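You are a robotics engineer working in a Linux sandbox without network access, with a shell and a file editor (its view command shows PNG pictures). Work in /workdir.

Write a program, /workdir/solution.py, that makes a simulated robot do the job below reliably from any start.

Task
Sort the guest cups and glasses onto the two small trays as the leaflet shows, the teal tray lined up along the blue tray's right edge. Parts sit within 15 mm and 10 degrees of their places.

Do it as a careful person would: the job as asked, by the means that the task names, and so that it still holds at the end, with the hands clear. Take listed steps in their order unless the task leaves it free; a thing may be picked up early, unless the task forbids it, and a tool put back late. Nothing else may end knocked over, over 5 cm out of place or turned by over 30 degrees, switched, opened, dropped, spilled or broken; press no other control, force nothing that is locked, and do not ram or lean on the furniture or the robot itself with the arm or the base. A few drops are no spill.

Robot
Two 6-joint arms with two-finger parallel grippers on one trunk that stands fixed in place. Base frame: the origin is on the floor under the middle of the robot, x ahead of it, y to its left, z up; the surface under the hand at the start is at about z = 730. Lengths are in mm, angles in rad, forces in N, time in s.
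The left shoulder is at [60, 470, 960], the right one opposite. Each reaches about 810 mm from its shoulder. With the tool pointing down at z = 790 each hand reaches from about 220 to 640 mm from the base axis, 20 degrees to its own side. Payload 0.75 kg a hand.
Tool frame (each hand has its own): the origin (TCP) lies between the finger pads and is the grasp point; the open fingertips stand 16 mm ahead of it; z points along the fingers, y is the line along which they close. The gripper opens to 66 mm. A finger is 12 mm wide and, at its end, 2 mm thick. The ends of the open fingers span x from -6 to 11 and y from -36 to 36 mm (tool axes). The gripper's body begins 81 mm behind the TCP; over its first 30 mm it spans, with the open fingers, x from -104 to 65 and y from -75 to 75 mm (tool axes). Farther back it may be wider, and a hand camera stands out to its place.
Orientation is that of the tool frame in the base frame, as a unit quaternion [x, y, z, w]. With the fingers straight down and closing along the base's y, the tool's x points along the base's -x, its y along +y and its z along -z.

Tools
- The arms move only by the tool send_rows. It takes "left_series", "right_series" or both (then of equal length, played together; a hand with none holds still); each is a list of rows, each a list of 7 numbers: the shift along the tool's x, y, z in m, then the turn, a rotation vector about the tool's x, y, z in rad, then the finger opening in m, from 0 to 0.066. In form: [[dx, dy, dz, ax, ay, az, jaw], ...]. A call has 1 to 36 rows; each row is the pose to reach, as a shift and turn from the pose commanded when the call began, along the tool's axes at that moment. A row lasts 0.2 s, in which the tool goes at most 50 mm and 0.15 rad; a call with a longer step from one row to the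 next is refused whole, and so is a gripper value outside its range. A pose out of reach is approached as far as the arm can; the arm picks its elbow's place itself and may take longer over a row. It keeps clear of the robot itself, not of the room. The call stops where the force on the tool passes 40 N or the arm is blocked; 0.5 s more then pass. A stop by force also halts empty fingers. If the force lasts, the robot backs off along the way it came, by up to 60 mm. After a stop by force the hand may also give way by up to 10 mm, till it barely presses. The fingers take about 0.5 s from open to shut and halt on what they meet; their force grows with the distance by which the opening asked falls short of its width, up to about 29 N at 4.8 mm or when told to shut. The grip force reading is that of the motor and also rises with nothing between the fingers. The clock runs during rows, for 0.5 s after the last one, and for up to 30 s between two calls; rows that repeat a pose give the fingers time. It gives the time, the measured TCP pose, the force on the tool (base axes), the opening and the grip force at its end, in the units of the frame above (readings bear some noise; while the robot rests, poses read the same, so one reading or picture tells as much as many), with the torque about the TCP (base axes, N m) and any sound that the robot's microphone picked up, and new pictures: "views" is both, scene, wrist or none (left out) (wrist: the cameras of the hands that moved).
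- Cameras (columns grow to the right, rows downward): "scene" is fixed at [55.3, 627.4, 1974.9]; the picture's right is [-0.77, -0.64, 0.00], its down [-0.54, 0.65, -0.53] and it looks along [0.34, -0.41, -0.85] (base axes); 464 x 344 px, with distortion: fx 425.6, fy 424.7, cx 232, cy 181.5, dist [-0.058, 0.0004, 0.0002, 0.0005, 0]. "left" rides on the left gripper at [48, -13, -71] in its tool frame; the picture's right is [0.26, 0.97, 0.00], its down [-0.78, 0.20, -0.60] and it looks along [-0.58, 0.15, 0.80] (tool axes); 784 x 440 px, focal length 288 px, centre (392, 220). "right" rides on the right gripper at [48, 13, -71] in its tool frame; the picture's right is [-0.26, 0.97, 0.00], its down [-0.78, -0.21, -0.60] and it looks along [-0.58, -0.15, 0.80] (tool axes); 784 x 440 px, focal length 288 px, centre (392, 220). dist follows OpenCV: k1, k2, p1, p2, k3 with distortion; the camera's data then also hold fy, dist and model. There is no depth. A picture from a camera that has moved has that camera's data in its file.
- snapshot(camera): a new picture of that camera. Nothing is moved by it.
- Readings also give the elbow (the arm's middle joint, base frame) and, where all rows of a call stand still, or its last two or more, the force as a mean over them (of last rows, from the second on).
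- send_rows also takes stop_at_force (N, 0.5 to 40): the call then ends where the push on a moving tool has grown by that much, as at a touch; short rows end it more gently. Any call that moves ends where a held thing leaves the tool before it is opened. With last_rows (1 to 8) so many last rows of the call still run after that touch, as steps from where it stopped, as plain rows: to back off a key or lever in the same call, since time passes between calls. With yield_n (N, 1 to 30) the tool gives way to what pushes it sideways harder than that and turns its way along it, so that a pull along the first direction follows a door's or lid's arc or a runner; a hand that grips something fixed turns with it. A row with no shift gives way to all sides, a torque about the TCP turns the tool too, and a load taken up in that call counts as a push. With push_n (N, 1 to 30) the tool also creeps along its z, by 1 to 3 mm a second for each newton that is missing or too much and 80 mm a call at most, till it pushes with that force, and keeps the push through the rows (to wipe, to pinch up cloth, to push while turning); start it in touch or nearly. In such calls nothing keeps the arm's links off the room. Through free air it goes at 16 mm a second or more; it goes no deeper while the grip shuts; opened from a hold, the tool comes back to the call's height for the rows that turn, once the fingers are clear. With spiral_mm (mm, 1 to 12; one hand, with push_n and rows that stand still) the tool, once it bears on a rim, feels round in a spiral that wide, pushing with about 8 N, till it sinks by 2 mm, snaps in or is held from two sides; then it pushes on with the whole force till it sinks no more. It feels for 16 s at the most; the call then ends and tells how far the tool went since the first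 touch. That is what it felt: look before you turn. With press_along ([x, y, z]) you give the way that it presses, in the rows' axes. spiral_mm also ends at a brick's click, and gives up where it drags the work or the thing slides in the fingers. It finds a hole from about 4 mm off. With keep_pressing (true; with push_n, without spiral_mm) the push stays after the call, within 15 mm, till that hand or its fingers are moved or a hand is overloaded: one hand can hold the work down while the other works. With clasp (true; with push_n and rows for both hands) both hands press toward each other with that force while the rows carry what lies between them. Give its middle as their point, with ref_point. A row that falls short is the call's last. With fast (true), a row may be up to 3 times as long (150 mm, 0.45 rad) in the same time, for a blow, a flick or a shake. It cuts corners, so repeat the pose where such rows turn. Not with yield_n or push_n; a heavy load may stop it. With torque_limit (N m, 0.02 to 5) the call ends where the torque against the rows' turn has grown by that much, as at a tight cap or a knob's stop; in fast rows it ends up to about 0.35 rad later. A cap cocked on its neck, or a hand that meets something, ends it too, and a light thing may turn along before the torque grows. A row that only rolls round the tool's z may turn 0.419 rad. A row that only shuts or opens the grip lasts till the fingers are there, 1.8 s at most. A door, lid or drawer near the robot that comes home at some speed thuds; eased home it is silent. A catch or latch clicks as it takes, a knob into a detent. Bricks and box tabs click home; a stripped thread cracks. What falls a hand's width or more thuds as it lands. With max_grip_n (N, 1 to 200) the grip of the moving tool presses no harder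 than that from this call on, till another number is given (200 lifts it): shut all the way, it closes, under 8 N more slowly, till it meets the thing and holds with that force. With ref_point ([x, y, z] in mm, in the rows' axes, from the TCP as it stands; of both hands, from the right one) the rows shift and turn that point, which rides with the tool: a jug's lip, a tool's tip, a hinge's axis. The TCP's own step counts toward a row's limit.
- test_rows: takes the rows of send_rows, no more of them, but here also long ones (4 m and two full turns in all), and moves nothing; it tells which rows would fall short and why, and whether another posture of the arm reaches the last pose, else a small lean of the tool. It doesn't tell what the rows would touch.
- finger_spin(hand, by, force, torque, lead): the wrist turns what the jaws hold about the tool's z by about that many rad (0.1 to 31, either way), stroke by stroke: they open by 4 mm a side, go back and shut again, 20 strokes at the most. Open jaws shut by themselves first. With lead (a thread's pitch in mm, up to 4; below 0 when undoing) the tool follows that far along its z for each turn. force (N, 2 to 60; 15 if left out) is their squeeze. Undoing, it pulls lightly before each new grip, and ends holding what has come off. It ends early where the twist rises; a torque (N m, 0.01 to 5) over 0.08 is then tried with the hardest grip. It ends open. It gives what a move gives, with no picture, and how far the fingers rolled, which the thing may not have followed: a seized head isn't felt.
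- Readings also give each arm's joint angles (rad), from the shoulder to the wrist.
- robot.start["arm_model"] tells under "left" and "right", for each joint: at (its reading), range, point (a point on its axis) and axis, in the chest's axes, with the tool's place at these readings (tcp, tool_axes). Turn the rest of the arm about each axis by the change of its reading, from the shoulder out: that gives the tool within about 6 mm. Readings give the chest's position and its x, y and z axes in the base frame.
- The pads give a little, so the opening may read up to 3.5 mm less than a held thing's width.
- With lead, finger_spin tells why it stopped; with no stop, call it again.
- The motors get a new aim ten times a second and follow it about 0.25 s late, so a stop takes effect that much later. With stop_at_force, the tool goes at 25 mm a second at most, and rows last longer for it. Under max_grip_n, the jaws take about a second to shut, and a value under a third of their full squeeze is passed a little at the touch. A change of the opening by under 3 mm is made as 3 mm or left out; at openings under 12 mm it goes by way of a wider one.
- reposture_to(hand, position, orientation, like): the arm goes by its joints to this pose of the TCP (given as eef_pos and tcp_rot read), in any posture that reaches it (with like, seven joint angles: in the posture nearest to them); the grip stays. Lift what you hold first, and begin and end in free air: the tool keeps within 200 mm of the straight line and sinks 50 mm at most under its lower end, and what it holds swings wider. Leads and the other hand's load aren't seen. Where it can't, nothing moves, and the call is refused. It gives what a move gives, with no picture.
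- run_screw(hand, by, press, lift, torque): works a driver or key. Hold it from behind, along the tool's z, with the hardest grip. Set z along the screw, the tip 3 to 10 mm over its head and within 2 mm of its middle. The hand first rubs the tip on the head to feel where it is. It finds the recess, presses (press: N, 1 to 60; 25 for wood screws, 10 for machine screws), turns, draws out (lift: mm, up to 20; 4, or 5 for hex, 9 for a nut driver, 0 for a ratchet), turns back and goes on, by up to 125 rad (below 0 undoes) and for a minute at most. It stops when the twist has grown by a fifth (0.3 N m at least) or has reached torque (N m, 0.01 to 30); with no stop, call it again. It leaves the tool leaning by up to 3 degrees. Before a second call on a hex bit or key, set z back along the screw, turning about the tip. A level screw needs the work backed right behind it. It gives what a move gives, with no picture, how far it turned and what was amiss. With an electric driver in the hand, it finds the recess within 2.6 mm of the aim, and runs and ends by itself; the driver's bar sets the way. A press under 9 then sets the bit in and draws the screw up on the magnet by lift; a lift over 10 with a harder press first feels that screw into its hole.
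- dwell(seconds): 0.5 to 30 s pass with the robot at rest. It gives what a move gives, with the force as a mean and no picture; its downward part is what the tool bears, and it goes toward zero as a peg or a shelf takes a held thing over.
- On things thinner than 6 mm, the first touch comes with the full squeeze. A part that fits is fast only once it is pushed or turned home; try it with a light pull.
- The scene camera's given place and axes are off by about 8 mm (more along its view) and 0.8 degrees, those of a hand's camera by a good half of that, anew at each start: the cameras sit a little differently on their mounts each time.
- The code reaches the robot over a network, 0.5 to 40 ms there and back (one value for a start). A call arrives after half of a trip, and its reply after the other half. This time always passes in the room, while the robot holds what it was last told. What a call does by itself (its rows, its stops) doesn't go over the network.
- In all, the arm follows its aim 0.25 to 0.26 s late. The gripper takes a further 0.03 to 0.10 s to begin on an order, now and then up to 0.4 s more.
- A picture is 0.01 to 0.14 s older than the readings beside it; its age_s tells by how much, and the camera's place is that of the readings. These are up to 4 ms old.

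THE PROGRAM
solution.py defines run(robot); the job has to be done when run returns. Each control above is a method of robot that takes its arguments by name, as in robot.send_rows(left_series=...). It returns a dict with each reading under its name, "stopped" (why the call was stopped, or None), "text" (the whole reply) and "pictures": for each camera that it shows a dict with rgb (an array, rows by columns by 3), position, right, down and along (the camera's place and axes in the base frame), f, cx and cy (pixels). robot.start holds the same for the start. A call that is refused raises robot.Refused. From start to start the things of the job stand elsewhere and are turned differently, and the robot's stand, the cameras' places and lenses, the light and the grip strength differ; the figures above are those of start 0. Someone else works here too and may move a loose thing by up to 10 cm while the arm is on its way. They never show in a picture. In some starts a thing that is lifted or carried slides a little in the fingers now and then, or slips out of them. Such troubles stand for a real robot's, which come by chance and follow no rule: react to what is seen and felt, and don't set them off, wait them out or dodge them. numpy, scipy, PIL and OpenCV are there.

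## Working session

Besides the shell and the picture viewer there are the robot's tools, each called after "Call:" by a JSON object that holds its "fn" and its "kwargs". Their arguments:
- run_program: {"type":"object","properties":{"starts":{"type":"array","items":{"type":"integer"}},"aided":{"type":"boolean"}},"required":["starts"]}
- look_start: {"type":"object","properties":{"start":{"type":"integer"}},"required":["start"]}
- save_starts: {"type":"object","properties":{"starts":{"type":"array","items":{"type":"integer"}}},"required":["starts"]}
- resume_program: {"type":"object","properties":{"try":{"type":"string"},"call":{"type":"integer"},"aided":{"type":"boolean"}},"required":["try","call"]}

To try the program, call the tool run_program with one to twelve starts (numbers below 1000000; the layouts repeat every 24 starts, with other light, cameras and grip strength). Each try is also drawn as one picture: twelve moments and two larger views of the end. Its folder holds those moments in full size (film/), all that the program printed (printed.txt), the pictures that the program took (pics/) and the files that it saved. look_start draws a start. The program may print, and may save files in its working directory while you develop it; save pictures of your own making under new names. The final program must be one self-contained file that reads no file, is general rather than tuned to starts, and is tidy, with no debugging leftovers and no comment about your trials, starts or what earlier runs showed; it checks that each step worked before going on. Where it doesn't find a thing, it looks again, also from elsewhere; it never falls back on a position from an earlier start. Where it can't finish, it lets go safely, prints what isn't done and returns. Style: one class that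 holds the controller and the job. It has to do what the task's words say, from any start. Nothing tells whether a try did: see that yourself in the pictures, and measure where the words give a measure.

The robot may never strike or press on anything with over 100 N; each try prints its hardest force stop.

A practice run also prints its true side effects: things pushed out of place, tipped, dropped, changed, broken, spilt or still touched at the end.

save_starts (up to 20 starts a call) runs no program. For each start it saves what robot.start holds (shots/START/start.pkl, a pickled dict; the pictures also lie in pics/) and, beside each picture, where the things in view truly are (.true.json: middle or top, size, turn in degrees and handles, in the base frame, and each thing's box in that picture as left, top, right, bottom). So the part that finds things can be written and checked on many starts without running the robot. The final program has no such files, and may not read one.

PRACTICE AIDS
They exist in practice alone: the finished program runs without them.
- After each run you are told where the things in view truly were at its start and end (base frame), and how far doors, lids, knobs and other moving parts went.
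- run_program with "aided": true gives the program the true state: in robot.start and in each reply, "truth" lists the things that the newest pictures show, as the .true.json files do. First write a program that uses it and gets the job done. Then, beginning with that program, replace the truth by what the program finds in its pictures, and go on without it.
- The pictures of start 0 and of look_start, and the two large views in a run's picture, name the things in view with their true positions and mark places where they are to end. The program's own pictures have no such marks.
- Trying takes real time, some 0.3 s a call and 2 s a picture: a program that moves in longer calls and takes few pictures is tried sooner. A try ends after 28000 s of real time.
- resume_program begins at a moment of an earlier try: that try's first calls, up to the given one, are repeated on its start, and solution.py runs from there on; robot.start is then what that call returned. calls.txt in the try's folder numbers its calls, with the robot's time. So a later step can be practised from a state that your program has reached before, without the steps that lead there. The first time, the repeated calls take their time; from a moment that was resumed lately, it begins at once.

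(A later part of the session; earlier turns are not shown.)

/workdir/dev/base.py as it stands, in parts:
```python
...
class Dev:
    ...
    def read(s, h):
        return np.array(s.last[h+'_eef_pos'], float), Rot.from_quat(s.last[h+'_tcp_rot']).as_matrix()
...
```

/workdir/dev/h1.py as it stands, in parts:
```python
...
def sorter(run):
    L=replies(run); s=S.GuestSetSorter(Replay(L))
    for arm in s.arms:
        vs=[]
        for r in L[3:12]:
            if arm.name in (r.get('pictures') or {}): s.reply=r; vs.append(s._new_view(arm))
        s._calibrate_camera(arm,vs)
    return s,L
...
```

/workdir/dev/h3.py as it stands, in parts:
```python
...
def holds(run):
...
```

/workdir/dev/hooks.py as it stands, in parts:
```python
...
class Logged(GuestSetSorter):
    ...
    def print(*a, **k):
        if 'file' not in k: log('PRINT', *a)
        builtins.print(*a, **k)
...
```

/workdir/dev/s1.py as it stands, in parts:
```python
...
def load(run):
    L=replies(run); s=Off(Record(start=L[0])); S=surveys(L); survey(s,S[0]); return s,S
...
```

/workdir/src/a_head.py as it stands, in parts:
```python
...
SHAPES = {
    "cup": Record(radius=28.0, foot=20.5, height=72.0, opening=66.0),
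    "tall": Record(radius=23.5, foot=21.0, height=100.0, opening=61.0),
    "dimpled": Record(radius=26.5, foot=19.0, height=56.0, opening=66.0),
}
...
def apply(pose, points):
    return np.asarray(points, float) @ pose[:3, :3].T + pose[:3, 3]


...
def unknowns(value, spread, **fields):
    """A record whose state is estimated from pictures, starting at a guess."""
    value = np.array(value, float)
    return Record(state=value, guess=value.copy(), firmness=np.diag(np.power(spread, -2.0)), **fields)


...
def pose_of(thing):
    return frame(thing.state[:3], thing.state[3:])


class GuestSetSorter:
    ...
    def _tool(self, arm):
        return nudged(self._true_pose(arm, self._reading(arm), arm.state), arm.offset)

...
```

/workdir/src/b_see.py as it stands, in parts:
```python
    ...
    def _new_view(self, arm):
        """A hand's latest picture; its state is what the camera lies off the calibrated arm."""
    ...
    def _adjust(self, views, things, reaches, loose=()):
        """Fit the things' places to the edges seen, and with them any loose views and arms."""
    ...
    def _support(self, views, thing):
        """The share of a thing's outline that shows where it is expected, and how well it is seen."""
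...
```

Call:
{"fn": "run_program", "kwargs": {"starts": [72,98,121,123,124,126,127,129,130,133,135,140]}}

```text
start 72: the program ran to its end; ended at 648 s after 247 calls; force stops 0; side effects: none; picture: runs/016_start72/film.png
truly, at the start (base frame, mm): small tray middle [502.0, 128.0, 739.0], turned -92.0 degrees; small tray middle [506.0, -150.0, 739.0], turned -95.0 degrees; guest cup middle [505.0, 311.0, 766.0], turned -49.0 degrees; guest cup middle [333.0, 415.0, 766.0], turned 113.0 degrees; guest cup middle [603.0, -342.0, 766.0], turned 49.0 degrees; guest cup middle [686.0, 445.0, 766.0], turned -58.0 degrees; guest cup middle [694.0, 325.0, 766.0], turned 62.0 degrees; guest cup middle [413.0, -364.0, 766.0], turned 118.0 degrees; tall guest glass middle [598.0, 412.0, 780.0], turned 106.0 degrees; tall guest glass middle [507.0, -329.0, 780.0], turned 131.0 degrees; tall guest glass middle [591.0, -452.0, 780.0], turned -156.0 degrees; dimpled guest glass middle [308.0, -363.0, 758.0], turned 157.0 degrees; dimpled guest glass middle [508.0, 432.0, 758.0], turned 5.0 degrees; dimpled guest glass middle [777.0, -333.0, 758.0], turned 86.0 degrees; dimpled guest glass middle [691.0, -318.0, 758.0], turned 168.0 degrees; dimpled guest glass middle [595.0, 320.0, 758.0], turned 50.0 degrees
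truly, at the end (base frame, mm): small tray middle [502.0, 128.0, 739.0], turned -92.0 degrees; small tray middle [495.0, -116.0, 739.0], turned -93.0 degrees; guest cup middle [586.0, 199.0, 770.0], turned -78.0 degrees; guest cup middle [584.0, 124.0, 770.0], turned 53.0 degrees; guest cup middle [504.0, 200.0, 770.0], turned 110.0 degrees; guest cup middle [505.0, 127.0, 770.0], turned -98.0 degrees; guest cup middle [425.0, 205.0, 770.0], turned 3.0 degrees; guest cup middle [425.0, 129.0, 770.0], turned 107.0 degrees; tall guest glass middle [586.0, 52.0, 784.0], turned 37.0 degrees; tall guest glass middle [425.0, 60.0, 784.0], turned 162.0 degrees; tall guest glass middle [501.0, 54.0, 784.0], turned -77.0 degrees; dimpled guest glass middle [451.0, -188.0, 762.0], turned -154.0 degrees; dimpled guest glass middle [459.0, -42.0, 762.0], turned -85.0 degrees; dimpled guest glass middle [580.0, -125.0, 762.0], turned 156.0 degrees; dimpled guest glass middle [495.0, -117.0, 762.0], turned 178.0 degrees; dimpled guest glass middle [419.0, -116.0, 762.0], turned 40.0 degrees
Done: all stands as the leaflet shows.

start 98: the program ran to its end; ended at 811 s after 304 calls; force stops 0; side effects: none; picture: runs/016_start98/film.png
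truly, at the start (base frame, mm): small tray middle [519.0, 134.0, 739.0], turned -83.0 degrees; small tray middle [447.0, -166.0, 739.0], turned -89.0 degrees; guest cup middle [511.0, 325.0, 766.0], turned -50.0 degrees; guest cup middle [300.0, 300.0, 766.0], turned 102.0 degrees; guest cup middle [595.0, -343.0, 766.0], turned 31.0 degrees; guest cup middle [782.0, 349.0, 766.0], turned -114.0 degrees; guest cup middle [730.0, 255.0, 766.0], turned 18.0 degrees; guest cup middle [321.0, -385.0, 766.0], turned 125.0 degrees; tall guest glass middle [607.0, 449.0, 780.0], turned 101.0 degrees; tall guest glass middle [508.0, -350.0, 780.0], turned 134.0 degrees; tall guest glass middle [596.0, -438.0, 780.0], turned -164.0 degrees; dimpled guest glass middle [428.0, -350.0, 758.0], turned 170.0 degrees; dimpled guest glass middle [518.0, 421.0, 758.0], turned 26.0 degrees; dimpled guest glass middle [756.0, -383.0, 758.0], turned 80.0 degrees; dimpled guest glass middle [719.0, -305.0, 758.0], turned -178.0 degrees; dimpled guest glass middle [597.0, 327.0, 758.0], turned 63.0 degrees
truly, at the end (base frame, mm): small tray middle [519.0, 134.0, 739.0], turned -83.0 degrees; small tray middle [547.0, -103.0, 739.0], turned -84.0 degrees; guest cup middle [593.0, 214.0, 770.0], turned -71.0 degrees; guest cup middle [600.0, 143.0, 770.0], turned 72.0 degrees; guest cup middle [509.0, 208.0, 770.0], turned 100.0 degrees; guest cup middle [520.0, 133.0, 770.0], turned 176.0 degrees; guest cup middle [433.0, 199.0, 770.0], turned -40.0 degrees; guest cup middle [440.0, 129.0, 770.0], turned -135.0 degrees; tall guest glass middle [611.0, 65.0, 784.0], turned 32.0 degrees; tall guest glass middle [529.0, 60.0, 784.0], turned 114.0 degrees; tall guest glass middle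 [448.0, 52.0, 784.0], turned -114.0 degrees; dimpled guest glass middle [512.0, -181.0, 762.0], turned 180.0 degrees; dimpled guest glass middle [498.0, -36.0, 762.0], turned -24.0 degrees; dimpled guest glass middle [632.0, -94.0, 762.0], turned 109.0 degrees; dimpled guest glass middle [545.0, -103.0, 762.0], turned -178.0 degrees; dimpled guest glass middle [465.0, -114.0, 762.0], turned -16.0 degrees
Looking again: the pink dimpled glass is not where it was
Looking again: the blue dimpled glass is not where it was
Done: all stands as the leaflet shows.

start 121: the program ran to its end; ended at 910 s after 350 calls; force stops 0; side effects: none; picture: runs/016_start121/film.png
truly, at the start (base frame, mm): small tray middle [557.0, 135.0, 739.0], turned -85.0 degrees; small tray middle [482.0, -161.0, 739.0], turned -99.0 degrees; guest cup middle [494.0, 327.0, 766.0], turned -67.0 degrees; guest cup middle [380.0, 451.0, 766.0], turned 114.0 degrees; guest cup middle [701.0, -360.0, 766.0], turned 50.0 degrees; guest cup middle [711.0, 421.0, 766.0], turned -110.0 degrees; guest cup middle [678.0, 322.0, 766.0], turned 38.0 degrees; guest cup middle [405.0, -443.0, 766.0], turned 148.0 degrees; tall guest glass middle [605.0, 458.0, 780.0], turned 107.0 degrees; tall guest glass middle [505.0, -347.0, 780.0], turned 128.0 degrees; tall guest glass middle [594.0, -452.0, 780.0], turned -156.0 degrees; dimpled guest glass middle [373.0, -352.0, 758.0], turned 179.0 degrees; dimpled guest glass middle [519.0, 446.0, 758.0], turned 13.0 degrees; dimpled guest glass middle [711.0, -458.0, 758.0], turned 85.0 degrees; dimpled guest glass middle [762.0, -240.0, 758.0], turned -173.0 degrees; dimpled guest glass middle [595.0, 320.0, 758.0], turned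 50.0 degrees
truly, at the end (base frame, mm): small tray middle [557.0, 135.0, 739.0], turned -85.0 degrees; small tray middle [579.0, -106.0, 739.0], turned -86.0 degrees; guest cup middle [632.0, 215.0, 770.0], turned -87.0 degrees; guest cup middle [638.0, 140.0, 770.0], turned 24.0 degrees; guest cup middle [550.0, 207.0, 770.0], turned 130.0 degrees; guest cup middle [556.0, 135.0, 770.0], turned -140.0 degrees; guest cup middle [473.0, 201.0, 770.0], turned 17.0 degrees; guest cup middle [478.0, 128.0, 770.0], turned -103.0 degrees; tall guest glass middle [645.0, 66.0, 784.0], turned 37.0 degrees; tall guest glass middle [484.0, 54.0, 784.0], turned 118.0 degrees; tall guest glass middle [563.0, 60.0, 784.0], turned -26.0 degrees; dimpled guest glass middle [615.0, -28.0, 762.0], turned -100.0 degrees; dimpled guest glass middle [530.0, -35.0, 762.0], turned -70.0 degrees; dimpled guest glass middle [658.0, -105.0, 762.0], turned 153.0 degrees; dimpled guest glass middle [579.0, -107.0, 762.0], turned 163.0 degrees; dimpled guest glass middle [498.0, -113.0, 762.0], turned -31.0 degrees
Looking again: the clear tall glass is not where it was
Looking again: the blue dimpled glass is not where it was
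Done: all stands as the leaflet shows.

start 123: the program ran to its end; ended at 752 s after 284 calls; force stops 0; side effects: none; picture: runs/016_start123/film.png
truly, at the start (base frame, mm): small tray middle [543.0, 116.0, 739.0], turned -89.0 degrees; small tray middle [540.0, -158.0, 739.0], turned -99.0 degrees; guest cup middle [465.0, 321.0, 766.0], turned -59.0 degrees; guest cup middle [379.0, 410.0, 766.0], turned 96.0 degrees; guest cup middle [618.0, -355.0, 766.0], turned 46.0 degrees; guest cup middle [787.0, 341.0, 766.0], turned -98.0 degrees; guest cup middle [688.0, 332.0, 766.0], turned 63.0 degrees; guest cup middle [360.0, -442.0, 766.0], turned 126.0 degrees; tall guest glass middle [604.0, 404.0, 780.0], turned 103.0 degrees; tall guest glass middle [508.0, -352.0, 780.0], turned 131.0 degrees; tall guest glass middle [598.0, -446.0, 780.0], turned -165.0 degrees; dimpled guest glass middle [429.0, -352.0, 758.0], turned 173.0 degrees; dimpled guest glass middle [513.0, 433.0, 758.0], turned 35.0 degrees; dimpled guest glass middle [744.0, -436.0, 758.0], turned 115.0 degrees; dimpled guest glass middle [748.0, -298.0, 758.0], turned 166.0 degrees; dimpled guest glass middle [595.0, 320.0, 758.0], turned 50.0 degrees
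truly, at the end (base frame, mm): small tray middle [543.0, 116.0, 739.0], turned -89.0 degrees; small tray middle [551.0, -128.0, 739.0], turned -90.0 degrees; guest cup middle [622.0, 190.0, 770.0], turned -79.0 degrees; guest cup middle [625.0, 118.0, 770.0], turned 27.0 degrees; guest cup middle [540.0, 190.0, 770.0], turned 176.0 degrees; guest cup middle [544.0, 113.0, 770.0], turned -48.0 degrees; guest cup middle [464.0, 188.0, 770.0], turned 33.0 degrees; guest cup middle [465.0, 113.0, 770.0], turned -114.0 degrees; tall guest glass middle [625.0, 42.0, 784.0], turned 33.0 degrees; tall guest glass middle [547.0, 41.0, 784.0], turned -139.0 degrees; tall guest glass middle [465.0, 38.0, 784.0], turned -115.0 degrees; dimpled guest glass middle [509.0, -202.0, 762.0], turned -177.0 degrees; dimpled guest glass middle [511.0, -54.0, 762.0], turned -75.0 degrees; dimpled guest glass middle [634.0, -133.0, 762.0], turned -176.0 degrees; dimpled guest glass middle [553.0, -127.0, 762.0], turned -115.0 degrees; dimpled guest glass middle [470.0, -124.0, 762.0], turned -40.0 degrees
Looking again: the clear tall glass is not where it was
Done: all stands as the leaflet shows.

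start 124: the program ran to its end; ended at 756 s after 286 calls; force stops 0; side effects: none; picture: runs/016_start124/film.png
truly, at the start (base frame, mm): small tray middle [512.0, 189.0, 739.0], turned -94.0 degrees; small tray middle [471.0, -117.0, 739.0], turned -94.0 degrees; guest cup middle [511.0, 375.0, 766.0], turned -50.0 degrees; guest cup middle [353.0, 450.0, 766.0], turned 100.0 degrees; guest cup middle [663.0, -294.0, 766.0], turned 69.0 degrees; guest cup middle [738.0, 480.0, 766.0], turned -114.0 degrees; guest cup middle [705.0, 266.0, 766.0], turned 79.0 degrees; guest cup middle [396.0, -309.0, 766.0], turned 117.0 degrees; tall guest glass middle [597.0, 471.0, 780.0], turned 98.0 degrees; tall guest glass middle [507.0, -302.0, 780.0], turned 131.0 degrees; tall guest glass middle [600.0, -391.0, 780.0], turned -164.0 degrees; dimpled guest glass middle [304.0, -310.0, 758.0], turned -169.0 degrees; dimpled guest glass middle [519.0, 471.0, 758.0], turned 33.0 degrees; dimpled guest glass middle [769.0, -314.0, 758.0], turned 72.0 degrees; dimpled guest glass middle [709.0, -167.0, 758.0], turned 141.0 degrees; dimpled guest glass middle [595.0, 370.0, 758.0], turned 50.0 degrees
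truly, at the end (base frame, mm): small tray middle [512.0, 189.0, 739.0], turned -94.0 degrees; small tray middle [496.0, -52.0, 739.0], turned -95.0 degrees; guest cup middle [600.0, 256.0, 770.0], turned -91.0 degrees; guest cup middle [593.0, 181.0, 770.0], turned 71.0 degrees; guest cup middle [516.0, 265.0, 770.0], turned 116.0 degrees; guest cup middle [511.0, 189.0, 770.0], turned -144.0 degrees; guest cup middle [437.0, 268.0, 770.0], turned 29.0 degrees; guest cup middle [433.0, 193.0, 770.0], turned 166.0 degrees; tall guest glass middle [589.0, 108.0, 784.0], turned 48.0 degrees; tall guest glass middle [504.0, 115.0, 784.0], turned 111.0 degrees; tall guest glass middle [690.0, -404.0, 752.0], turned -99.0 degrees; dimpled guest glass middle [448.0, -122.0, 762.0], turned -159.0 degrees; dimpled guest glass middle [461.0, 26.0, 762.0], turned -27.0 degrees; dimpled guest glass middle [580.0, -61.0, 762.0], turned 131.0 degrees; dimpled guest glass middle [491.0, -53.0, 762.0], turned 141.0 degrees; dimpled guest glass middle [415.0, -45.0, 762.0], turned 0.0 degrees
Looking again: the orange dimpled glass is not where it was
Looking again: the arm stopped short: stopped in row 7 (right hand): the held thing left the tool; the commanded pose is now the measured one
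Not done: no clear tall glass stands at (-80, -74) on the blue tray.

start 126: the program ran to its end; ended at 650 s after 246 calls; force stops 0; side effects: none; picture: runs/016_start126/film.png
truly, at the start (base frame, mm): small tray middle [515.0, 125.0, 739.0], turned -96.0 degrees; small tray middle [511.0, -163.0, 739.0], turned -92.0 degrees; guest cup middle [511.0, 325.0, 766.0], turned -50.0 degrees; guest cup middle [414.0, 442.0, 766.0], turned 120.0 degrees; guest cup middle [657.0, -337.0, 766.0], turned 8.0 degrees; guest cup middle [787.0, 314.0, 766.0], turned -55.0 degrees; guest cup middle [686.0, 347.0, 766.0], turned 42.0 degrees; guest cup middle [416.0, -403.0, 766.0], turned 130.0 degrees; tall guest glass middle [595.0, 418.0, 780.0], turned 69.0 degrees; tall guest glass middle [508.0, -352.0, 780.0], turned 131.0 degrees; tall guest glass middle [589.0, -446.0, 780.0], turned -155.0 degrees; dimpled guest glass middle [312.0, -239.0, 758.0], turned 175.0 degrees; dimpled guest glass middle [511.0, 458.0, 758.0], turned 22.0 degrees; dimpled guest glass middle [744.0, -449.0, 758.0], turned 72.0 degrees; dimpled guest glass middle [765.0, -332.0, 758.0], turned -177.0 degrees; dimpled guest glass middle [595.0, 312.0, 758.0], turned 52.0 degrees
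truly, at the end (base frame, mm): small tray middle [515.0, 125.0, 739.0], turned -96.0 degrees; small tray middle [493.0, -117.0, 739.0], turned -97.0 degrees; guest cup middle [605.0, 189.0, 770.0], turned -81.0 degrees; guest cup middle [597.0, 117.0, 770.0], turned 60.0 degrees; guest cup middle [523.0, 198.0, 770.0], turned 88.0 degrees; guest cup middle [515.0, 125.0, 770.0], turned -16.0 degrees; guest cup middle [442.0, 204.0, 770.0], turned 22.0 degrees; guest cup middle [436.0, 133.0, 770.0], turned -120.0 degrees; tall guest glass middle [589.0, 45.0, 784.0], turned -11.0 degrees; tall guest glass middle [506.0, 51.0, 784.0], turned -149.0 degrees; tall guest glass middle [430.0, 61.0, 784.0], turned -95.0 degrees; dimpled guest glass middle [444.0, -185.0, 762.0], turned 175.0 degrees; dimpled guest glass middle [463.0, -40.0, 762.0], turned -28.0 degrees; dimpled guest glass middle [576.0, -126.0, 762.0], turned 104.0 degrees; dimpled guest glass middle [494.0, -116.0, 762.0], turned 163.0 degrees; dimpled guest glass middle [412.0, -111.0, 762.0], turned 12.0 degrees
Done: all stands as the leaflet shows.

start 127: the program ran to its end; ended at 850 s after 317 calls; force stops 0; side effects: none; picture: runs/016_start127/film.png
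truly, at the start (base frame, mm): small tray middle [556.0, 135.0, 739.0], turned -95.0 degrees; small tray middle [581.0, -162.0, 739.0], turned -91.0 degrees; guest cup middle [497.0, 322.0, 766.0], turned -48.0 degrees; guest cup middle [426.0, 444.0, 766.0], turned 85.0 degrees; guest cup middle [606.0, -349.0, 766.0], turned 29.0 degrees; guest cup middle [778.0, 380.0, 766.0], turned -48.0 degrees; guest cup middle [682.0, 363.0, 766.0], turned 33.0 degrees; guest cup middle [410.0, -443.0, 766.0], turned 141.0 degrees; tall guest glass middle [597.0, 426.0, 780.0], turned 85.0 degrees; tall guest glass middle [505.0, -352.0, 780.0], turned 139.0 degrees; tall guest glass middle [596.0, -444.0, 780.0], turned -164.0 degrees; dimpled guest glass middle [355.0, -352.0, 758.0], turned 180.0 degrees; dimpled guest glass middle [510.0, 412.0, 758.0], turned 37.0 degrees; dimpled guest glass middle [780.0, -321.0, 758.0], turned 88.0 degrees; dimpled guest glass middle [709.0, -371.0, 758.0], turned -178.0 degrees; dimpled guest glass middle [595.0, 320.0, 758.0], turned 50.0 degrees
truly, at the end (base frame, mm): small tray middle [556.0, 135.0, 739.0], turned -95.0 degrees; small tray middle [536.0, -108.0, 739.0], turned -97.0 degrees; guest cup middle [647.0, 200.0, 770.0], turned -78.0 degrees; guest cup middle [638.0, 127.0, 770.0], turned -4.0 degrees; guest cup middle [562.0, 207.0, 770.0], turned 88.0 degrees; guest cup middle [557.0, 131.0, 770.0], turned -9.0 degrees; guest cup middle [484.0, 214.0, 770.0], turned 13.0 degrees; guest cup middle [479.0, 139.0, 770.0], turned -104.0 degrees; tall guest glass middle [634.0, 54.0, 784.0], turned 16.0 degrees; tall guest glass middle [547.0, 62.0, 784.0], turned 114.0 degrees; tall guest glass middle [470.0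, 69.0, 784.0], turned -114.0 degrees; dimpled guest glass middle [486.0, -175.0, 762.0], turned -170.0 degrees; dimpled guest glass middle [505.0, -30.0, 762.0], turned 45.0 degrees; dimpled guest glass middle [453.0, -98.0, 762.0], turned 67.0 degrees; dimpled guest glass middle [535.0, -107.0, 762.0], turned -108.0 degrees; dimpled guest glass middle [624.0, -117.0, 762.0], turned 11.0 degrees
Looking again: the fingers did not close on the green dimpled glass
Looking again: the clear tall glass is not where it was
Done: all stands as the leaflet shows.

start 129: the program ran to its end; ended at 752 s after 281 calls; force stops 0; side effects: none; picture: runs/016_start129/film.png
truly, at the start (base frame, mm): small tray middle [557.0, 113.0, 739.0], turned -90.0 degrees; small tray middle [524.0, -173.0, 739.0], turned -91.0 degrees; guest cup middle [508.0, 304.0, 766.0], turned -48.0 degrees; guest cup middle [344.0, 419.0, 766.0], turned 131.0 degrees; guest cup middle [600.0, -352.0, 766.0], turned 43.0 degrees; guest cup middle [712.0, 419.0, 766.0], turned -73.0 degrees; guest cup middle [701.0, 330.0, 766.0], turned 64.0 degrees; guest cup middle [362.0, -437.0, 766.0], turned 167.0 degrees; tall guest glass middle [602.0, 450.0, 780.0], turned 79.0 degrees; tall guest glass middle [506.0, -341.0, 780.0], turned 118.0 degrees; tall guest glass middle [604.0, -429.0, 780.0], turned -179.0 degrees; dimpled guest glass middle [415.0, -349.0, 758.0], turned 179.0 degrees; dimpled guest glass middle [510.0, 412.0, 758.0], turned 37.0 degrees; dimpled guest glass middle [714.0, -446.0, 758.0], turned 110.0 degrees; dimpled guest glass middle [751.0, -362.0, 758.0], turned 157.0 degrees; dimpled guest glass middle [595.0, 320.0, 758.0], turned 50.0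 degrees
truly, at the end (base frame, mm): small tray middle [557.0, 113.0, 739.0], turned -90.0 degrees; small tray middle [557.0, -129.0, 739.0], turned -91.0 degrees; guest cup middle [639.0, 186.0, 770.0], turned -68.0 degrees; guest cup middle [638.0, 110.0, 770.0], turned 51.0 degrees; guest cup middle [557.0, 185.0, 770.0], turned 163.0 degrees; guest cup middle [558.0, 112.0, 770.0], turned -103.0 degrees; guest cup middle [478.0, 186.0, 770.0], turned 64.0 degrees; guest cup middle [479.0, 113.0, 770.0], turned -82.0 degrees; tall guest glass middle [635.0, 36.0, 784.0], turned -1.0 degrees; tall guest glass middle [476.0, 41.0, 784.0], turned 128.0 degrees; tall guest glass middle [558.0, 39.0, 784.0], turned -50.0 degrees; dimpled guest glass middle [513.0, -203.0, 762.0], turned -171.0 degrees; dimpled guest glass middle [516.0, -55.0, 762.0], turned -44.0 degrees; dimpled guest glass middle [644.0, -131.0, 762.0], turned 158.0 degrees; dimpled guest glass middle [557.0, -130.0, 762.0], turned 158.0 degrees; dimpled guest glass middle [474.0, -127.0, 762.0], turned 91.0 degrees
Looking again: the blue dimpled glass is not where it was
Done: all stands as the leaflet shows.

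start 130: the program ran to its end; ended at 695 s after 268 calls; force stops 0; side effects: none; picture: runs/016_start130/film.png
truly, at the start (base frame, mm): small tray middle [503.0, 138.0, 739.0], turned -95.0 degrees; small tray middle [523.0, -152.0, 739.0], turned -92.0 degrees; guest cup middle [477.0, 323.0, 766.0], turned -34.0 degrees; guest cup middle [386.0, 430.0, 766.0], turned 73.0 degrees; guest cup middle [610.0, -337.0, 766.0], turned 21.0 degrees; guest cup middle [775.0, 398.0, 766.0], turned -70.0 degrees; guest cup middle [670.0, 351.0, 766.0], turned 44.0 degrees; guest cup middle [389.0, -379.0, 766.0], turned 159.0 degrees; tall guest glass middle [590.0, 406.0, 780.0], turned 93.0 degrees; tall guest glass middle [506.0, -342.0, 780.0], turned 133.0 degrees; tall guest glass middle [595.0, -444.0, 780.0], turned -171.0 degrees; dimpled guest glass middle [310.0, -286.0, 758.0], turned 152.0 degrees; dimpled guest glass middle [510.0, 424.0, 758.0], turned 31.0 degrees; dimpled guest glass middle [788.0, -369.0, 758.0], turned 92.0 degrees; dimpled guest glass middle [709.0, -380.0, 758.0], turned -178.0 degrees; dimpled guest glass middle [699.0, 209.0, 758.0], turned 59.0 degrees
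truly, at the end (base frame, mm): small tray middle [503.0, 138.0, 739.0], turned -95.0 degrees; small tray middle [484.0, -106.0, 739.0], turned -97.0 degrees; guest cup middle [593.0, 203.0, 770.0], turned -64.0 degrees; guest cup middle [584.0, 130.0, 770.0], turned 14.0 degrees; guest cup middle [509.0, 210.0, 770.0], turned 81.0 degrees; guest cup middle [504.0, 137.0, 770.0], turned -40.0 degrees; guest cup middle [433.0, 217.0, 770.0], turned 23.0 degrees; guest cup middle [424.0, 146.0, 770.0], turned -91.0 degrees; tall guest glass middle [580.0, 55.0, 784.0], turned 53.0 degrees; tall guest glass middle [498.0, 63.0, 784.0], turned 123.0 degrees; tall guest glass middle [420.0, 73.0, 784.0], turned -111.0 degrees; dimpled guest glass middle [434.0, -174.0, 762.0], turned 151.0 degrees; dimpled guest glass middle [452.0, -28.0, 762.0], turned -8.0 degrees; dimpled guest glass middle [400.0, -95.0, 762.0], turned 82.0 degrees; dimpled guest glass middle [483.0, -105.0, 762.0], turned -138.0 degrees; dimpled guest glass middle [569.0, -114.0, 762.0], turned -12.0 degrees
Done: all stands as the leaflet shows.

start 133: the program ran to its end; ended at 698 s after 261 calls; force stops 0; side effects: none; picture: runs/016_start133/film.png
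truly, at the start (base frame, mm): small tray middle [495.0, 130.0, 739.0], turned -98.0 degrees; small tray middle [532.0, -152.0, 739.0], turned -94.0 degrees; guest cup middle [502.0, 315.0, 766.0], turned -84.0 degrees; guest cup middle [426.0, 448.0, 766.0], turned 82.0 degrees; guest cup middle [681.0, -359.0, 766.0], turned 31.0 degrees; guest cup middle [722.0, 428.0, 766.0], turned -84.0 degrees; guest cup middle [678.0, 321.0, 766.0], turned 51.0 degrees; guest cup middle [383.0, -427.0, 766.0], turned 165.0 degrees; tall guest glass middle [606.0, 423.0, 780.0], turned 89.0 degrees; tall guest glass middle [505.0, -338.0, 780.0], turned 126.0 degrees; tall guest glass middle [597.0, -448.0, 780.0], turned -152.0 degrees; dimpled guest glass middle [414.0, -347.0, 758.0], turned 178.0 degrees; dimpled guest glass middle [520.0, 418.0, 758.0], turned 55.0 degrees; dimpled guest glass middle [776.0, -391.0, 758.0], turned 109.0 degrees; dimpled guest glass middle [770.0, -267.0, 758.0], turned 155.0 degrees; dimpled guest glass middle [595.0, 320.0, 758.0], turned 50.0 degrees
truly, at the end (base frame, mm): small tray middle [495.0, 130.0, 739.0], turned -98.0 degrees; small tray middle [464.0, -112.0, 739.0], turned -99.0 degrees; guest cup middle [587.0, 190.0, 770.0], turned -113.0 degrees; guest cup middle [575.0, 117.0, 770.0], turned 32.0 degrees; guest cup middle [505.0, 204.0, 770.0], turned 80.0 degrees; guest cup middle [494.0, 128.0, 770.0], turned -123.0 degrees; guest cup middle [427.0, 212.0, 770.0], turned 31.0 degrees; guest cup middle [414.0, 141.0, 770.0], turned -95.0 degrees; tall guest glass middle [564.0, 44.0, 784.0], turned 49.0 degrees; tall guest glass middle [405.0, 67.0, 784.0], turned 156.0 degrees; tall guest glass middle [483.0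, 56.0, 784.0], turned -102.0 degrees; dimpled guest glass middle [410.0, -177.0, 762.0], turned -172.0 degrees; dimpled guest glass middle [433.0, -32.0, 762.0], turned 5.0 degrees; dimpled guest glass middle [548.0, -131.0, 762.0], turned -178.0 degrees; dimpled guest glass middle [464.0, -110.0, 762.0], turned 125.0 degrees; dimpled guest glass middle [383.0, -100.0, 762.0], turned 10.0 degrees
Looking again: the grey cup is not where it was
Done: all stands as the leaflet shows.

start 135: the program ran to its end; ended at 741 s after 284 calls; force stops 0; side effects: none; picture: runs/016_start135/film.png
truly, at the start (base frame, mm): small tray middle [512.0, 121.0, 739.0], turned -91.0 degrees; small tray middle [515.0, -159.0, 739.0], turned -99.0 degrees; guest cup middle [478.0, 324.0, 766.0], turned -39.0 degrees; guest cup middle [427.0, 420.0, 766.0], turned 93.0 degrees; guest cup middle [597.0, -353.0, 766.0], turned 41.0 degrees; guest cup middle [547.0, 502.0, 766.0], turned -108.0 degrees; guest cup middle [692.0, 290.0, 766.0], turned 74.0 degrees; guest cup middle [415.0, -415.0, 766.0], turned 132.0 degrees; tall guest glass middle [602.0, 422.0, 780.0], turned 89.0 degrees; tall guest glass middle [507.0, -352.0, 780.0], turned 131.0 degrees; tall guest glass middle [603.0, -436.0, 780.0], turned -171.0 degrees; dimpled guest glass middle [311.0, -350.0, 758.0], turned 174.0 degrees; dimpled guest glass middle [510.0, 412.0, 758.0], turned 37.0 degrees; dimpled guest glass middle [800.0, -389.0, 758.0], turned 79.0 degrees; dimpled guest glass middle [762.0, -252.0, 758.0], turned -164.0 degrees; dimpled guest glass middle [595.0, 320.0, 758.0], turned 50.0 degrees
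truly, at the end (base frame, mm): small tray middle [512.0, 121.0, 739.0], turned -91.0 degrees; small tray middle [509.0, -123.0, 739.0], turned -92.0 degrees; guest cup middle [594.0, 193.0, 770.0], turned -60.0 degrees; guest cup middle [594.0, 118.0, 770.0], turned 93.0 degrees; guest cup middle [512.0, 193.0, 770.0], turned 111.0 degrees; guest cup middle [512.0, 119.0, 770.0], turned -147.0 degrees; guest cup middle [434.0, 197.0, 770.0], turned 25.0 degrees; guest cup middle [432.0, 124.0, 770.0], turned -118.0 degrees; tall guest glass middle [593.0, 44.0, 784.0], turned 69.0 degrees; tall guest glass middle [428.0, 49.0, 784.0], turned 171.0 degrees; tall guest glass middle [515.0, 51.0, 784.0], turned -151.0 degrees; dimpled guest glass middle [465.0, -195.0, 762.0], turned -176.0 degrees; dimpled guest glass middle [468.0, -47.0, 762.0], turned -43.0 degrees; dimpled guest glass middle [592.0, -123.0, 762.0], turned 60.0 degrees; dimpled guest glass middle [507.0, -122.0, 762.0], turned 166.0 degrees; dimpled guest glass middle [429.0, -119.0, 762.0], turned -30.0 degrees
Looking again: the green dimpled glass is not where it was
Done: all stands as the leaflet shows.

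start 140: the program ran to its end; ended at 900 s after 341 calls; force stops 0; side effects: none; picture: runs/016_start140/film.png
truly, at the start (base frame, mm): small tray middle [503.0, 138.0, 739.0], turned -87.0 degrees; small tray middle [448.0, -168.0, 739.0], turned -94.0 degrees; guest cup middle [514.0, 354.0, 766.0], turned -62.0 degrees; guest cup middle [326.0, 412.0, 766.0], turned 105.0 degrees; guest cup middle [609.0, -350.0, 766.0], turned 37.0 degrees; guest cup middle [767.0, 379.0, 766.0], turned -78.0 degrees; guest cup middle [728.0, 285.0, 766.0], turned 83.0 degrees; guest cup middle [404.0, -451.0, 766.0], turned 144.0 degrees; tall guest glass middle [601.0, 443.0, 780.0], turned 122.0 degrees; tall guest glass middle [507.0, -352.0, 780.0], turned 131.0 degrees; tall guest glass middle [597.0, -435.0, 780.0], turned -165.0 degrees; dimpled guest glass middle [425.0, -350.0, 758.0], turned 169.0 degrees; dimpled guest glass middle [511.0, 455.0, 758.0], turned 41.0 degrees; dimpled guest glass middle [754.0, -404.0, 758.0], turned 83.0 degrees; dimpled guest glass middle [650.0, -248.0, 758.0], turned -171.0 degrees; dimpled guest glass middle [599.0, 337.0, 758.0], turned 16.0 degrees
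truly, at the end (base frame, mm): small tray middle [503.0, 138.0, 739.0], turned -87.0 degrees; small tray middle [517.0, -103.0, 739.0], turned -87.0 degrees; guest cup middle [581.0, 214.0, 770.0], turned -91.0 degrees; guest cup middle [585.0, 141.0, 770.0], turned 135.0 degrees; guest cup middle [498.0, 211.0, 770.0], turned 57.0 degrees; guest cup middle [502.0, 137.0, 770.0], turned -58.0 degrees; guest cup middle [420.0, 206.0, 770.0], turned 112.0 degrees; guest cup middle [424.0, 134.0, 770.0], turned -96.0 degrees; tall guest glass middle [588.0, 66.0, 784.0], turned 83.0 degrees; tall guest glass middle [506.0, 64.0, 784.0], turned -149.0 degrees; tall guest glass middle [427.0, 61.0, 784.0], turned -115.0 degrees; dimpled guest glass middle [478.0, -178.0, 762.0], turned 178.0 degrees; dimpled guest glass middle [473.0, -32.0, 762.0], turned -19.0 degrees; dimpled guest glass middle [599.0, -98.0, 762.0], turned 104.0 degrees; dimpled guest glass middle [516.0, -101.0, 762.0], turned -151.0 degrees; dimpled guest glass middle [433.0, -104.0, 762.0], turned 6.0 degrees
Looking again: the blue dimpled glass is not where it was
Looking again: the pink dimpled glass is not where it was
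Looking again: the clear tall glass is not where it was
Done: all stands as the leaflet shows.
```

```bash
cd /workdir && export OMP_NUM_THREADS=1 && cat > dev/ev.py <<'P'
"""events of a batch: slides, looks again (with what the next survey found changed)"""
import re,glob,sys,numpy as np
num=lambda l:[float(x) for x in re.findall(r'-?\d+\.?\d*',l)]
for d in sorted(glob.glob('/workdir/runs/%s_*'%sys.argv[1])):
    o=[];n=0;L=open(d+'/out.txt').read().split('\n');phase=''
    for i,l in enumerate(L):
        m=re.match(r'PICK (#\d+) (\w+).*tilt (\S+)',l)
        if m: n+=1; who='%d:%s t%s'%(n,m[2],m[3]); k=0; phase='pick'
        if l.startswith('PUT'): phase='put'
        if l.startswith('TRAY '): who='tray'; phase=''
        m=re.match(r'\s+#(\d+)',l)
        if m: call=m[1]
        if l.strip().startswith('hold'):
            k+=1; x=num(l)
            if np.linalg.norm(x[5:8])>3.5: o.append('slide %s #%s look%d s%.2f %s'%(who,call,k,x[0],np.round(x[5:8:2]).astype(int).tolist()))
        if l.startswith('PLACED') and np.linalg.norm(num(l))>6: o.append('off %s %s'%(who,num(l)))
        if l.startswith('PRINT') and 'Done' not in l:
            see=[x for x in L[max(i-4,0):i] if ' see ' in x]
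            o.append('[#%s %s %s: %s | %s]'%(call,who,phase,l.replace('PRINT ','').replace('Looking again: ','').replace(' is not where it was','?')[:60],see[-1].split('] ')[-1][:90] if see and 'not where' in l else ''))
        if l.startswith('END'): o.append('END '+l.split('tray')[1])
    print(d.split('/')[-1],'\n    '.join(o))
P
python3 dev/ev.py 016
```

```text
016_start121 slide 1:cleaT t45 #32 look3 s0.85 [-6, 7]
    off 1:cleaT t45 [-8.6, 2.0]
    slide 3:cleaT t45 #55 look1 s0.77 [4, -7]
    off 3:cleaT t45 [4.8, -8.4]
    slide 4:cleaT t45 #69 look2 s0.81 [4, -8]
    off 4:cleaT t45 [6.0, -7.0]
    slide 8:cleaT t45 #122 look1 s0.82 [-8, 8]
    [#128 8:cleaT t45 put: the clear tall glass? | *cleaT 0.12/1.00 d6.4]
    slide 14:blueD t45 #209 look3 s0.80 [3, -3]
    [#214 14:blueD t45 put: the blue dimpled glass? | *blueD 0.10/1.00 d2.7]
    slide 15:blueD t45 #235 look3 s0.95 [-8, 4]
    END  [ 1.1 -0.3] -0.5 errs [5.6 3.3 2.9 2.9]
016_start123 slide 7:blueD t39 #110 look3 s0.90 [-11, -1]
    slide 9:blueD t45 #135 look2 s0.95 [-4, 7]
    slide 16:cleaT t31 #221 look1 s0.76 [4, -6]
    [#227 16:cleaT t31 put: the clear tall glass? | *cleaT 0.12/1.00 d0.5]
    END  [ 2.1 -2.3] -1.4 errs [6.2 4.5 4.  3.8]
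016_start124 slide 13:oranD t45 #180 look1 s0.76 [10, -7]
    slide 13:oranD t45 #182 look3 s0.77 [0, -6]
    [#187 13:oranD t45 put: the orange dimpled glass? | *oranD 0.12/1.00 d3.0]
    slide 14:oranD t39 #205 look2 s0.97 [-3, 2]
    [#264 19:cleaT t39 put: the arm stopped short: stopped in row 7 (right hand): the he | ]
    [#286 19:cleaT t39 put: Not done: no clear tall glass stands at (-80, -74) on the bl | ]
    END  [2.  0.4] -0.8 errs [78.9  4.9  4.8  4.6]
016_start126 END  [ 1.9 -2.1] -1.2 errs [5.1 3.5 3.5 3.4]
016_start127 slide 1:pinkD t45 #32 look1 s0.74 [-7, 5]
    slide 1:pinkD t45 #33 look2 s0.80 [-6, 11]
    slide 1:pinkD t45 #34 look3 s0.81 [8, -10]
    slide 2:cleaT t39 #45 look2 s0.76 [-6, 6]
    slide 2:cleaT t39 #46 look3 s0.86 [6, -6]
    off 5:greyC t22 [5.5, -2.4]
    slide 9:blueD t39 #130 look1 s0.82 [7, -11]
    slide 9:blueD t39 #132 look3 s0.75 [-3, 5]
    off 9:blueD t39 [5.9, -7.2]
    [#144 10:greeD t31 pick: the fingers did not close on the green dimpled glass | ]
    slide 12:cleaT t45 #178 look1 s0.93 [5, -6]
    [#190 13:cleaT t31 put: the clear tall glass? | *blueTy 0.71/0.29 d0.4 cleaT 0.08/0.63 d0.2]
    END  [ 1.3 -3.2] -1.6 errs [6.3 6.2 5.9 5.8]
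016_start129 slide 16:blueD t45 #217 look1 s0.74 [9, -8]
    [#223 16:blueD t45 put: the blue dimpled glass? | *blueD 0.20/1.00 d2.3]
    END  [ 1.6 -1.6] -1.0 errs [5.5 4.5 4.5 4.1]
016_start130 slide 6:blueD t31 #93 look1 s0.74 [4, -7]
    off 6:blueD t31 [2.5, -8.5]
    END  [ 3.3 -2.7] -1.5 errs [5.  4.8 4.5 3.4]
016_start133 [#38 2:greyC t12 pick: the grey cup? | *greyC 0.00/1.00 d0.4]
    slide 9:blueD t45 #132 look1 s0.94 [-7, 10]
    off 9:blueD t45 [2.3, -6.8]
    END  [ 3.5 -2.8] -0.8 errs [8.1 3.8 3.  2.5]
016_start135 slide 13:greeD t31 #182 look3 s0.68 [7, -11]
    [#187 13:greeD t31 put: the green dimpled glass? | *greeD 0.07/1.00 d1.4]
    slide 16:cleaT t39 #229 look1 s0.74 [5, -7]
    off 16:cleaT t39 [5.2, 4.6]
    END  [ 1.1 -1.8] -1.1 errs [7.3 3.8 3.4 3.2]
016_start140 slide 1:blueD t39 #33 look3 s0.90 [-14, 2]
    [#38 1:blueD t39 put: the blue dimpled glass? | *blueD 0.07/1.00 d2.7]
    slide 4:pinkD t39 #76 look1 s0.82 [6, -10]
    [#82 4:pinkD t39 put: the pink dimpled glass? | *pinkD 0.10/1.00 d1.9]
    slide 6:pinkD t39 #115 look3 s0.87 [5, -5]
    off 6:pinkD t39 [8.3, 4.6]
    slide 16:cleaT t39 #240 look1 s0.66 [-6, 4]
    [#246 16:cleaT t39 put: the clear tall glass? | *cleaT 0.25/1.00 d1.8]
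    END  [1.2 0.2] -0.1 errs [3.3 3.3 3.2 3.1]
016_start72 slide 9:blueD t39 #131 look1 s0.86 [-9, -4]
    slide 9:blueD t39 #132 look2 s0.80 [11, 0]
    off 9:blueD t39 [6.6, -4.2]
    slide 13:blueD t50 #181 look1 s0.73 [-3, 3]
    off 15:cleaT t22 [5.4, 4.9]
    END  [ 0.7 -2.2] -0.9 errs [8.1 7.7 6.9 6.1]
016_start98 slide 2:pinkC t39 #48 look2 s0.93 [-3, -6]
    slide 7:pinkD t45 #106 look1 s0.83 [6, -4]
    [#112 7:pinkD t45 put: the pink dimpled glass? | *pinkD 0.10/1.00 d1.2]
    slide 8:cleaT t39 #130 look3 s0.78 [3, -3]
    slide 11:blueD t45 #167 look1 s0.90 [-5, 7]
    slide 11:blueD t45 #168 look2 s0.90 [-8, 9]
    [#173 11:blueD t45 put: the blue dimpled glass? | *blueD 0.17/1.00 d1.1]
    slide 13:greeD t12 #201 look1 s0.82 [3, 8]
    END  [0.4 1.8] -0.4 errs [6.4 4.7 4.  3.6]
```

```bash
cd /workdir && export OMP_NUM_THREADS=1 && cat > dev/h6.py <<'P'
"""offline: table of in-hand fits for all holds (cached), then choose a rule"""
import sys,glob,os; sys.path.insert(0,'/workdir/dev')
from h3 import *
import pickle
for d in sorted(glob.glob('/workdir/runs/01[1256]_*')):
    run=d.split('/')[-1]
    if os.path.exists(d+'/holds.pkl') or run=='015_start72': continue
    s,L=sorter(run); rows=[]
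    for h in holds(run):
        arm=s.arms[h.arm]; sh=S.SHAPES[h.kind]; s.reply=L[h.call]; T=s._tool(arm); view=s._new_view(arm)
        if h.k==1: rim0=h.rim-h.d
        fwd=np.cross(T[:3,1],(0,0,1))
        lever=np.eye(6); lever[:3,3:]=np.cross(np.eye(3),(0,0,sh.height)).T
        def fit(down,side,sp):
            p=S.apply(T,rim0)+side*fwd-(0,0,down+sh.height); f=S.unknowns((*p,0,0,0),(sp,sp,2,.015*sp,.015*sp,1e-3),kind=h.kind,shape=sh)
            f.firmness=lever.T@f.firmness@lever
            s._adjust([view],[f],(6,3)); d=S.apply(S.pose_of(f),(0,0,sh.height))-S.apply(T,rim0)
            return (s._support([view],f)[0],-d[2],d@fwd,np.degrees(np.linalg.norm(f.state[3:5])),down,side,sp)
        W=[fit(0,0,1)]
        if W[0][0]<.7: W+=[fit(d,0,1) for d in range(-6,25,3) if d]+[fit(d,t,2) for d in range(-6,25,3) for t in range(-12,13,4) if abs(t)<=.5*d+.1 or t==0]
        rows.append((run,h.call,h.name,h.tilt,h.k,np.array(W)))
    pickle.dump(rows,open(d+'/holds.pkl','wb'))
P
time python3 dev/h6.py; cat > dev/h7.py <<'P'
import pickle,glob,numpy as np,itertools
rows=[r for f in sorted(glob.glob('/workdir/runs/*/holds.pkl')) for r in pickle.load(open(f,'rb'))]
def choose(W):
    ok=(W[:,6]==1)|(W[:,4]>=12)
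    W=W[ok]; sc=W[:,0]-.2*(W[:,4]!=0)-.1*(W[:,6]==2)-.01*np.abs(W[:,5]); i=sc.argmax()
    return W[i] if W[i,0]>(.4 if W[i,4]==0 else .55) else np.r_[W[0,0],np.zeros(6)]
G=[]
for r in rows:
    if r[4]==1: G.append([])
    G[-1].append((r,choose(r[5])))
print(len(G))
for g in G:
    if max(np.hypot(*c[1:3]) for r,c in g)>4.5: print(g[0][0][0][:3],g[0][0][0][9:],*g[0][0][1:4],' | '.join('%.2f>%.2f %d,%d'%(r[5][0,0],c[0],*c[1:3].round()) for r,c in g))
P
python3 dev/h7.py
```

```text
735
011 26 32 blueC 50.0 0.90>0.90 -1,-1 | 0.60>0.87 -5,0 | 0.71>0.71 0,1
011 26 143 greeD 12.0 0.59>0.59 0,0 | 0.19>0.64 11,1 | 0.27>0.75 9,0
011 30 47 blueD 31.0 0.85>0.85 -1,0 | 0.24>0.80 -6,-1 | 0.24>0.72 -6,-1
011 60 216 pinkC 39.0 0.58>0.58 -1,0 | 0.17>0.75 -8,-1 | 0.27>0.79 -8,0
012 45 180 pinkD 0.0 0.07>0.93 9,-1 | 0.32>0.97 9,-1 | 0.21>0.97 9,-1
012 51 210 blueC 50.0 0.93>0.93 -1,-1 | 0.00>0.75 12,5 | 0.00>0.00 0,0
012 55 198 cleaT 45.0 0.81>0.81 -1,0 | 0.00>0.00 0,0 | 0.00>0.57 16,1
012 58 153 pinkC 45.0 0.97>0.97 -2,0 | 0.28>0.55 5,0 | 0.34>0.34 0,0
015 108 175 greeD 22.0 0.56>0.56 0,0 | 0.16>0.96 8,-1 | 0.20>0.76 8,-1
015 119 214 yellC 31.0 0.97>0.97 -1,-1 | 0.90>0.90 -1,0 | 0.24>0.68 -7,0
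015 91 127 greeD 31.0 0.58>0.58 0,0 | 0.14>0.96 6,0 | 0.11>0.62 6,0
015 91 229 greeD 12.0 0.69>0.69 -1,0 | 0.04>1.00 -5,2 | 0.04>1.00 -5,1
015 98 233 cleaT 31.0 0.12>0.59 16,0 | 0.35>0.93 18,4 | 0.29>0.85 17,3
016 123 185 blueC 54.0 0.87>0.87 -1,-1 | 0.00>0.77 15,5 | 0.00>0.61 5,1
016 127 178 cleaT 45.0 0.42>0.42 0,0 | 0.00>0.57 1,0 | 0.00>0.65 15,1
016 135 144 oranD 50.0 0.81>0.81 -1,0 | 0.79>0.79 -1,0 | 0.00>0.58 7,0
016 140 140 blueC 45.0 0.19>0.19 0,0 | 0.24>0.24 0,0 | 0.13>0.60 6,0
016 72 181 blueD 50.0 0.25>0.58 7,0 | 0.29>0.29 0,0 | 0.44>0.44 0,0
016 98 47 pinkC 39.0 0.86>0.86 -1,0 | 0.57>0.57 0,0 | 0.28>0.72 -7,-1
016 98 201 greeD 12.0 0.04>0.82 9,-1 | 0.23>0.93 10,-1 | 0.12>0.93 10,-1
real	2m32.429s
user	2m27.173s
sys	0m4.171s
```

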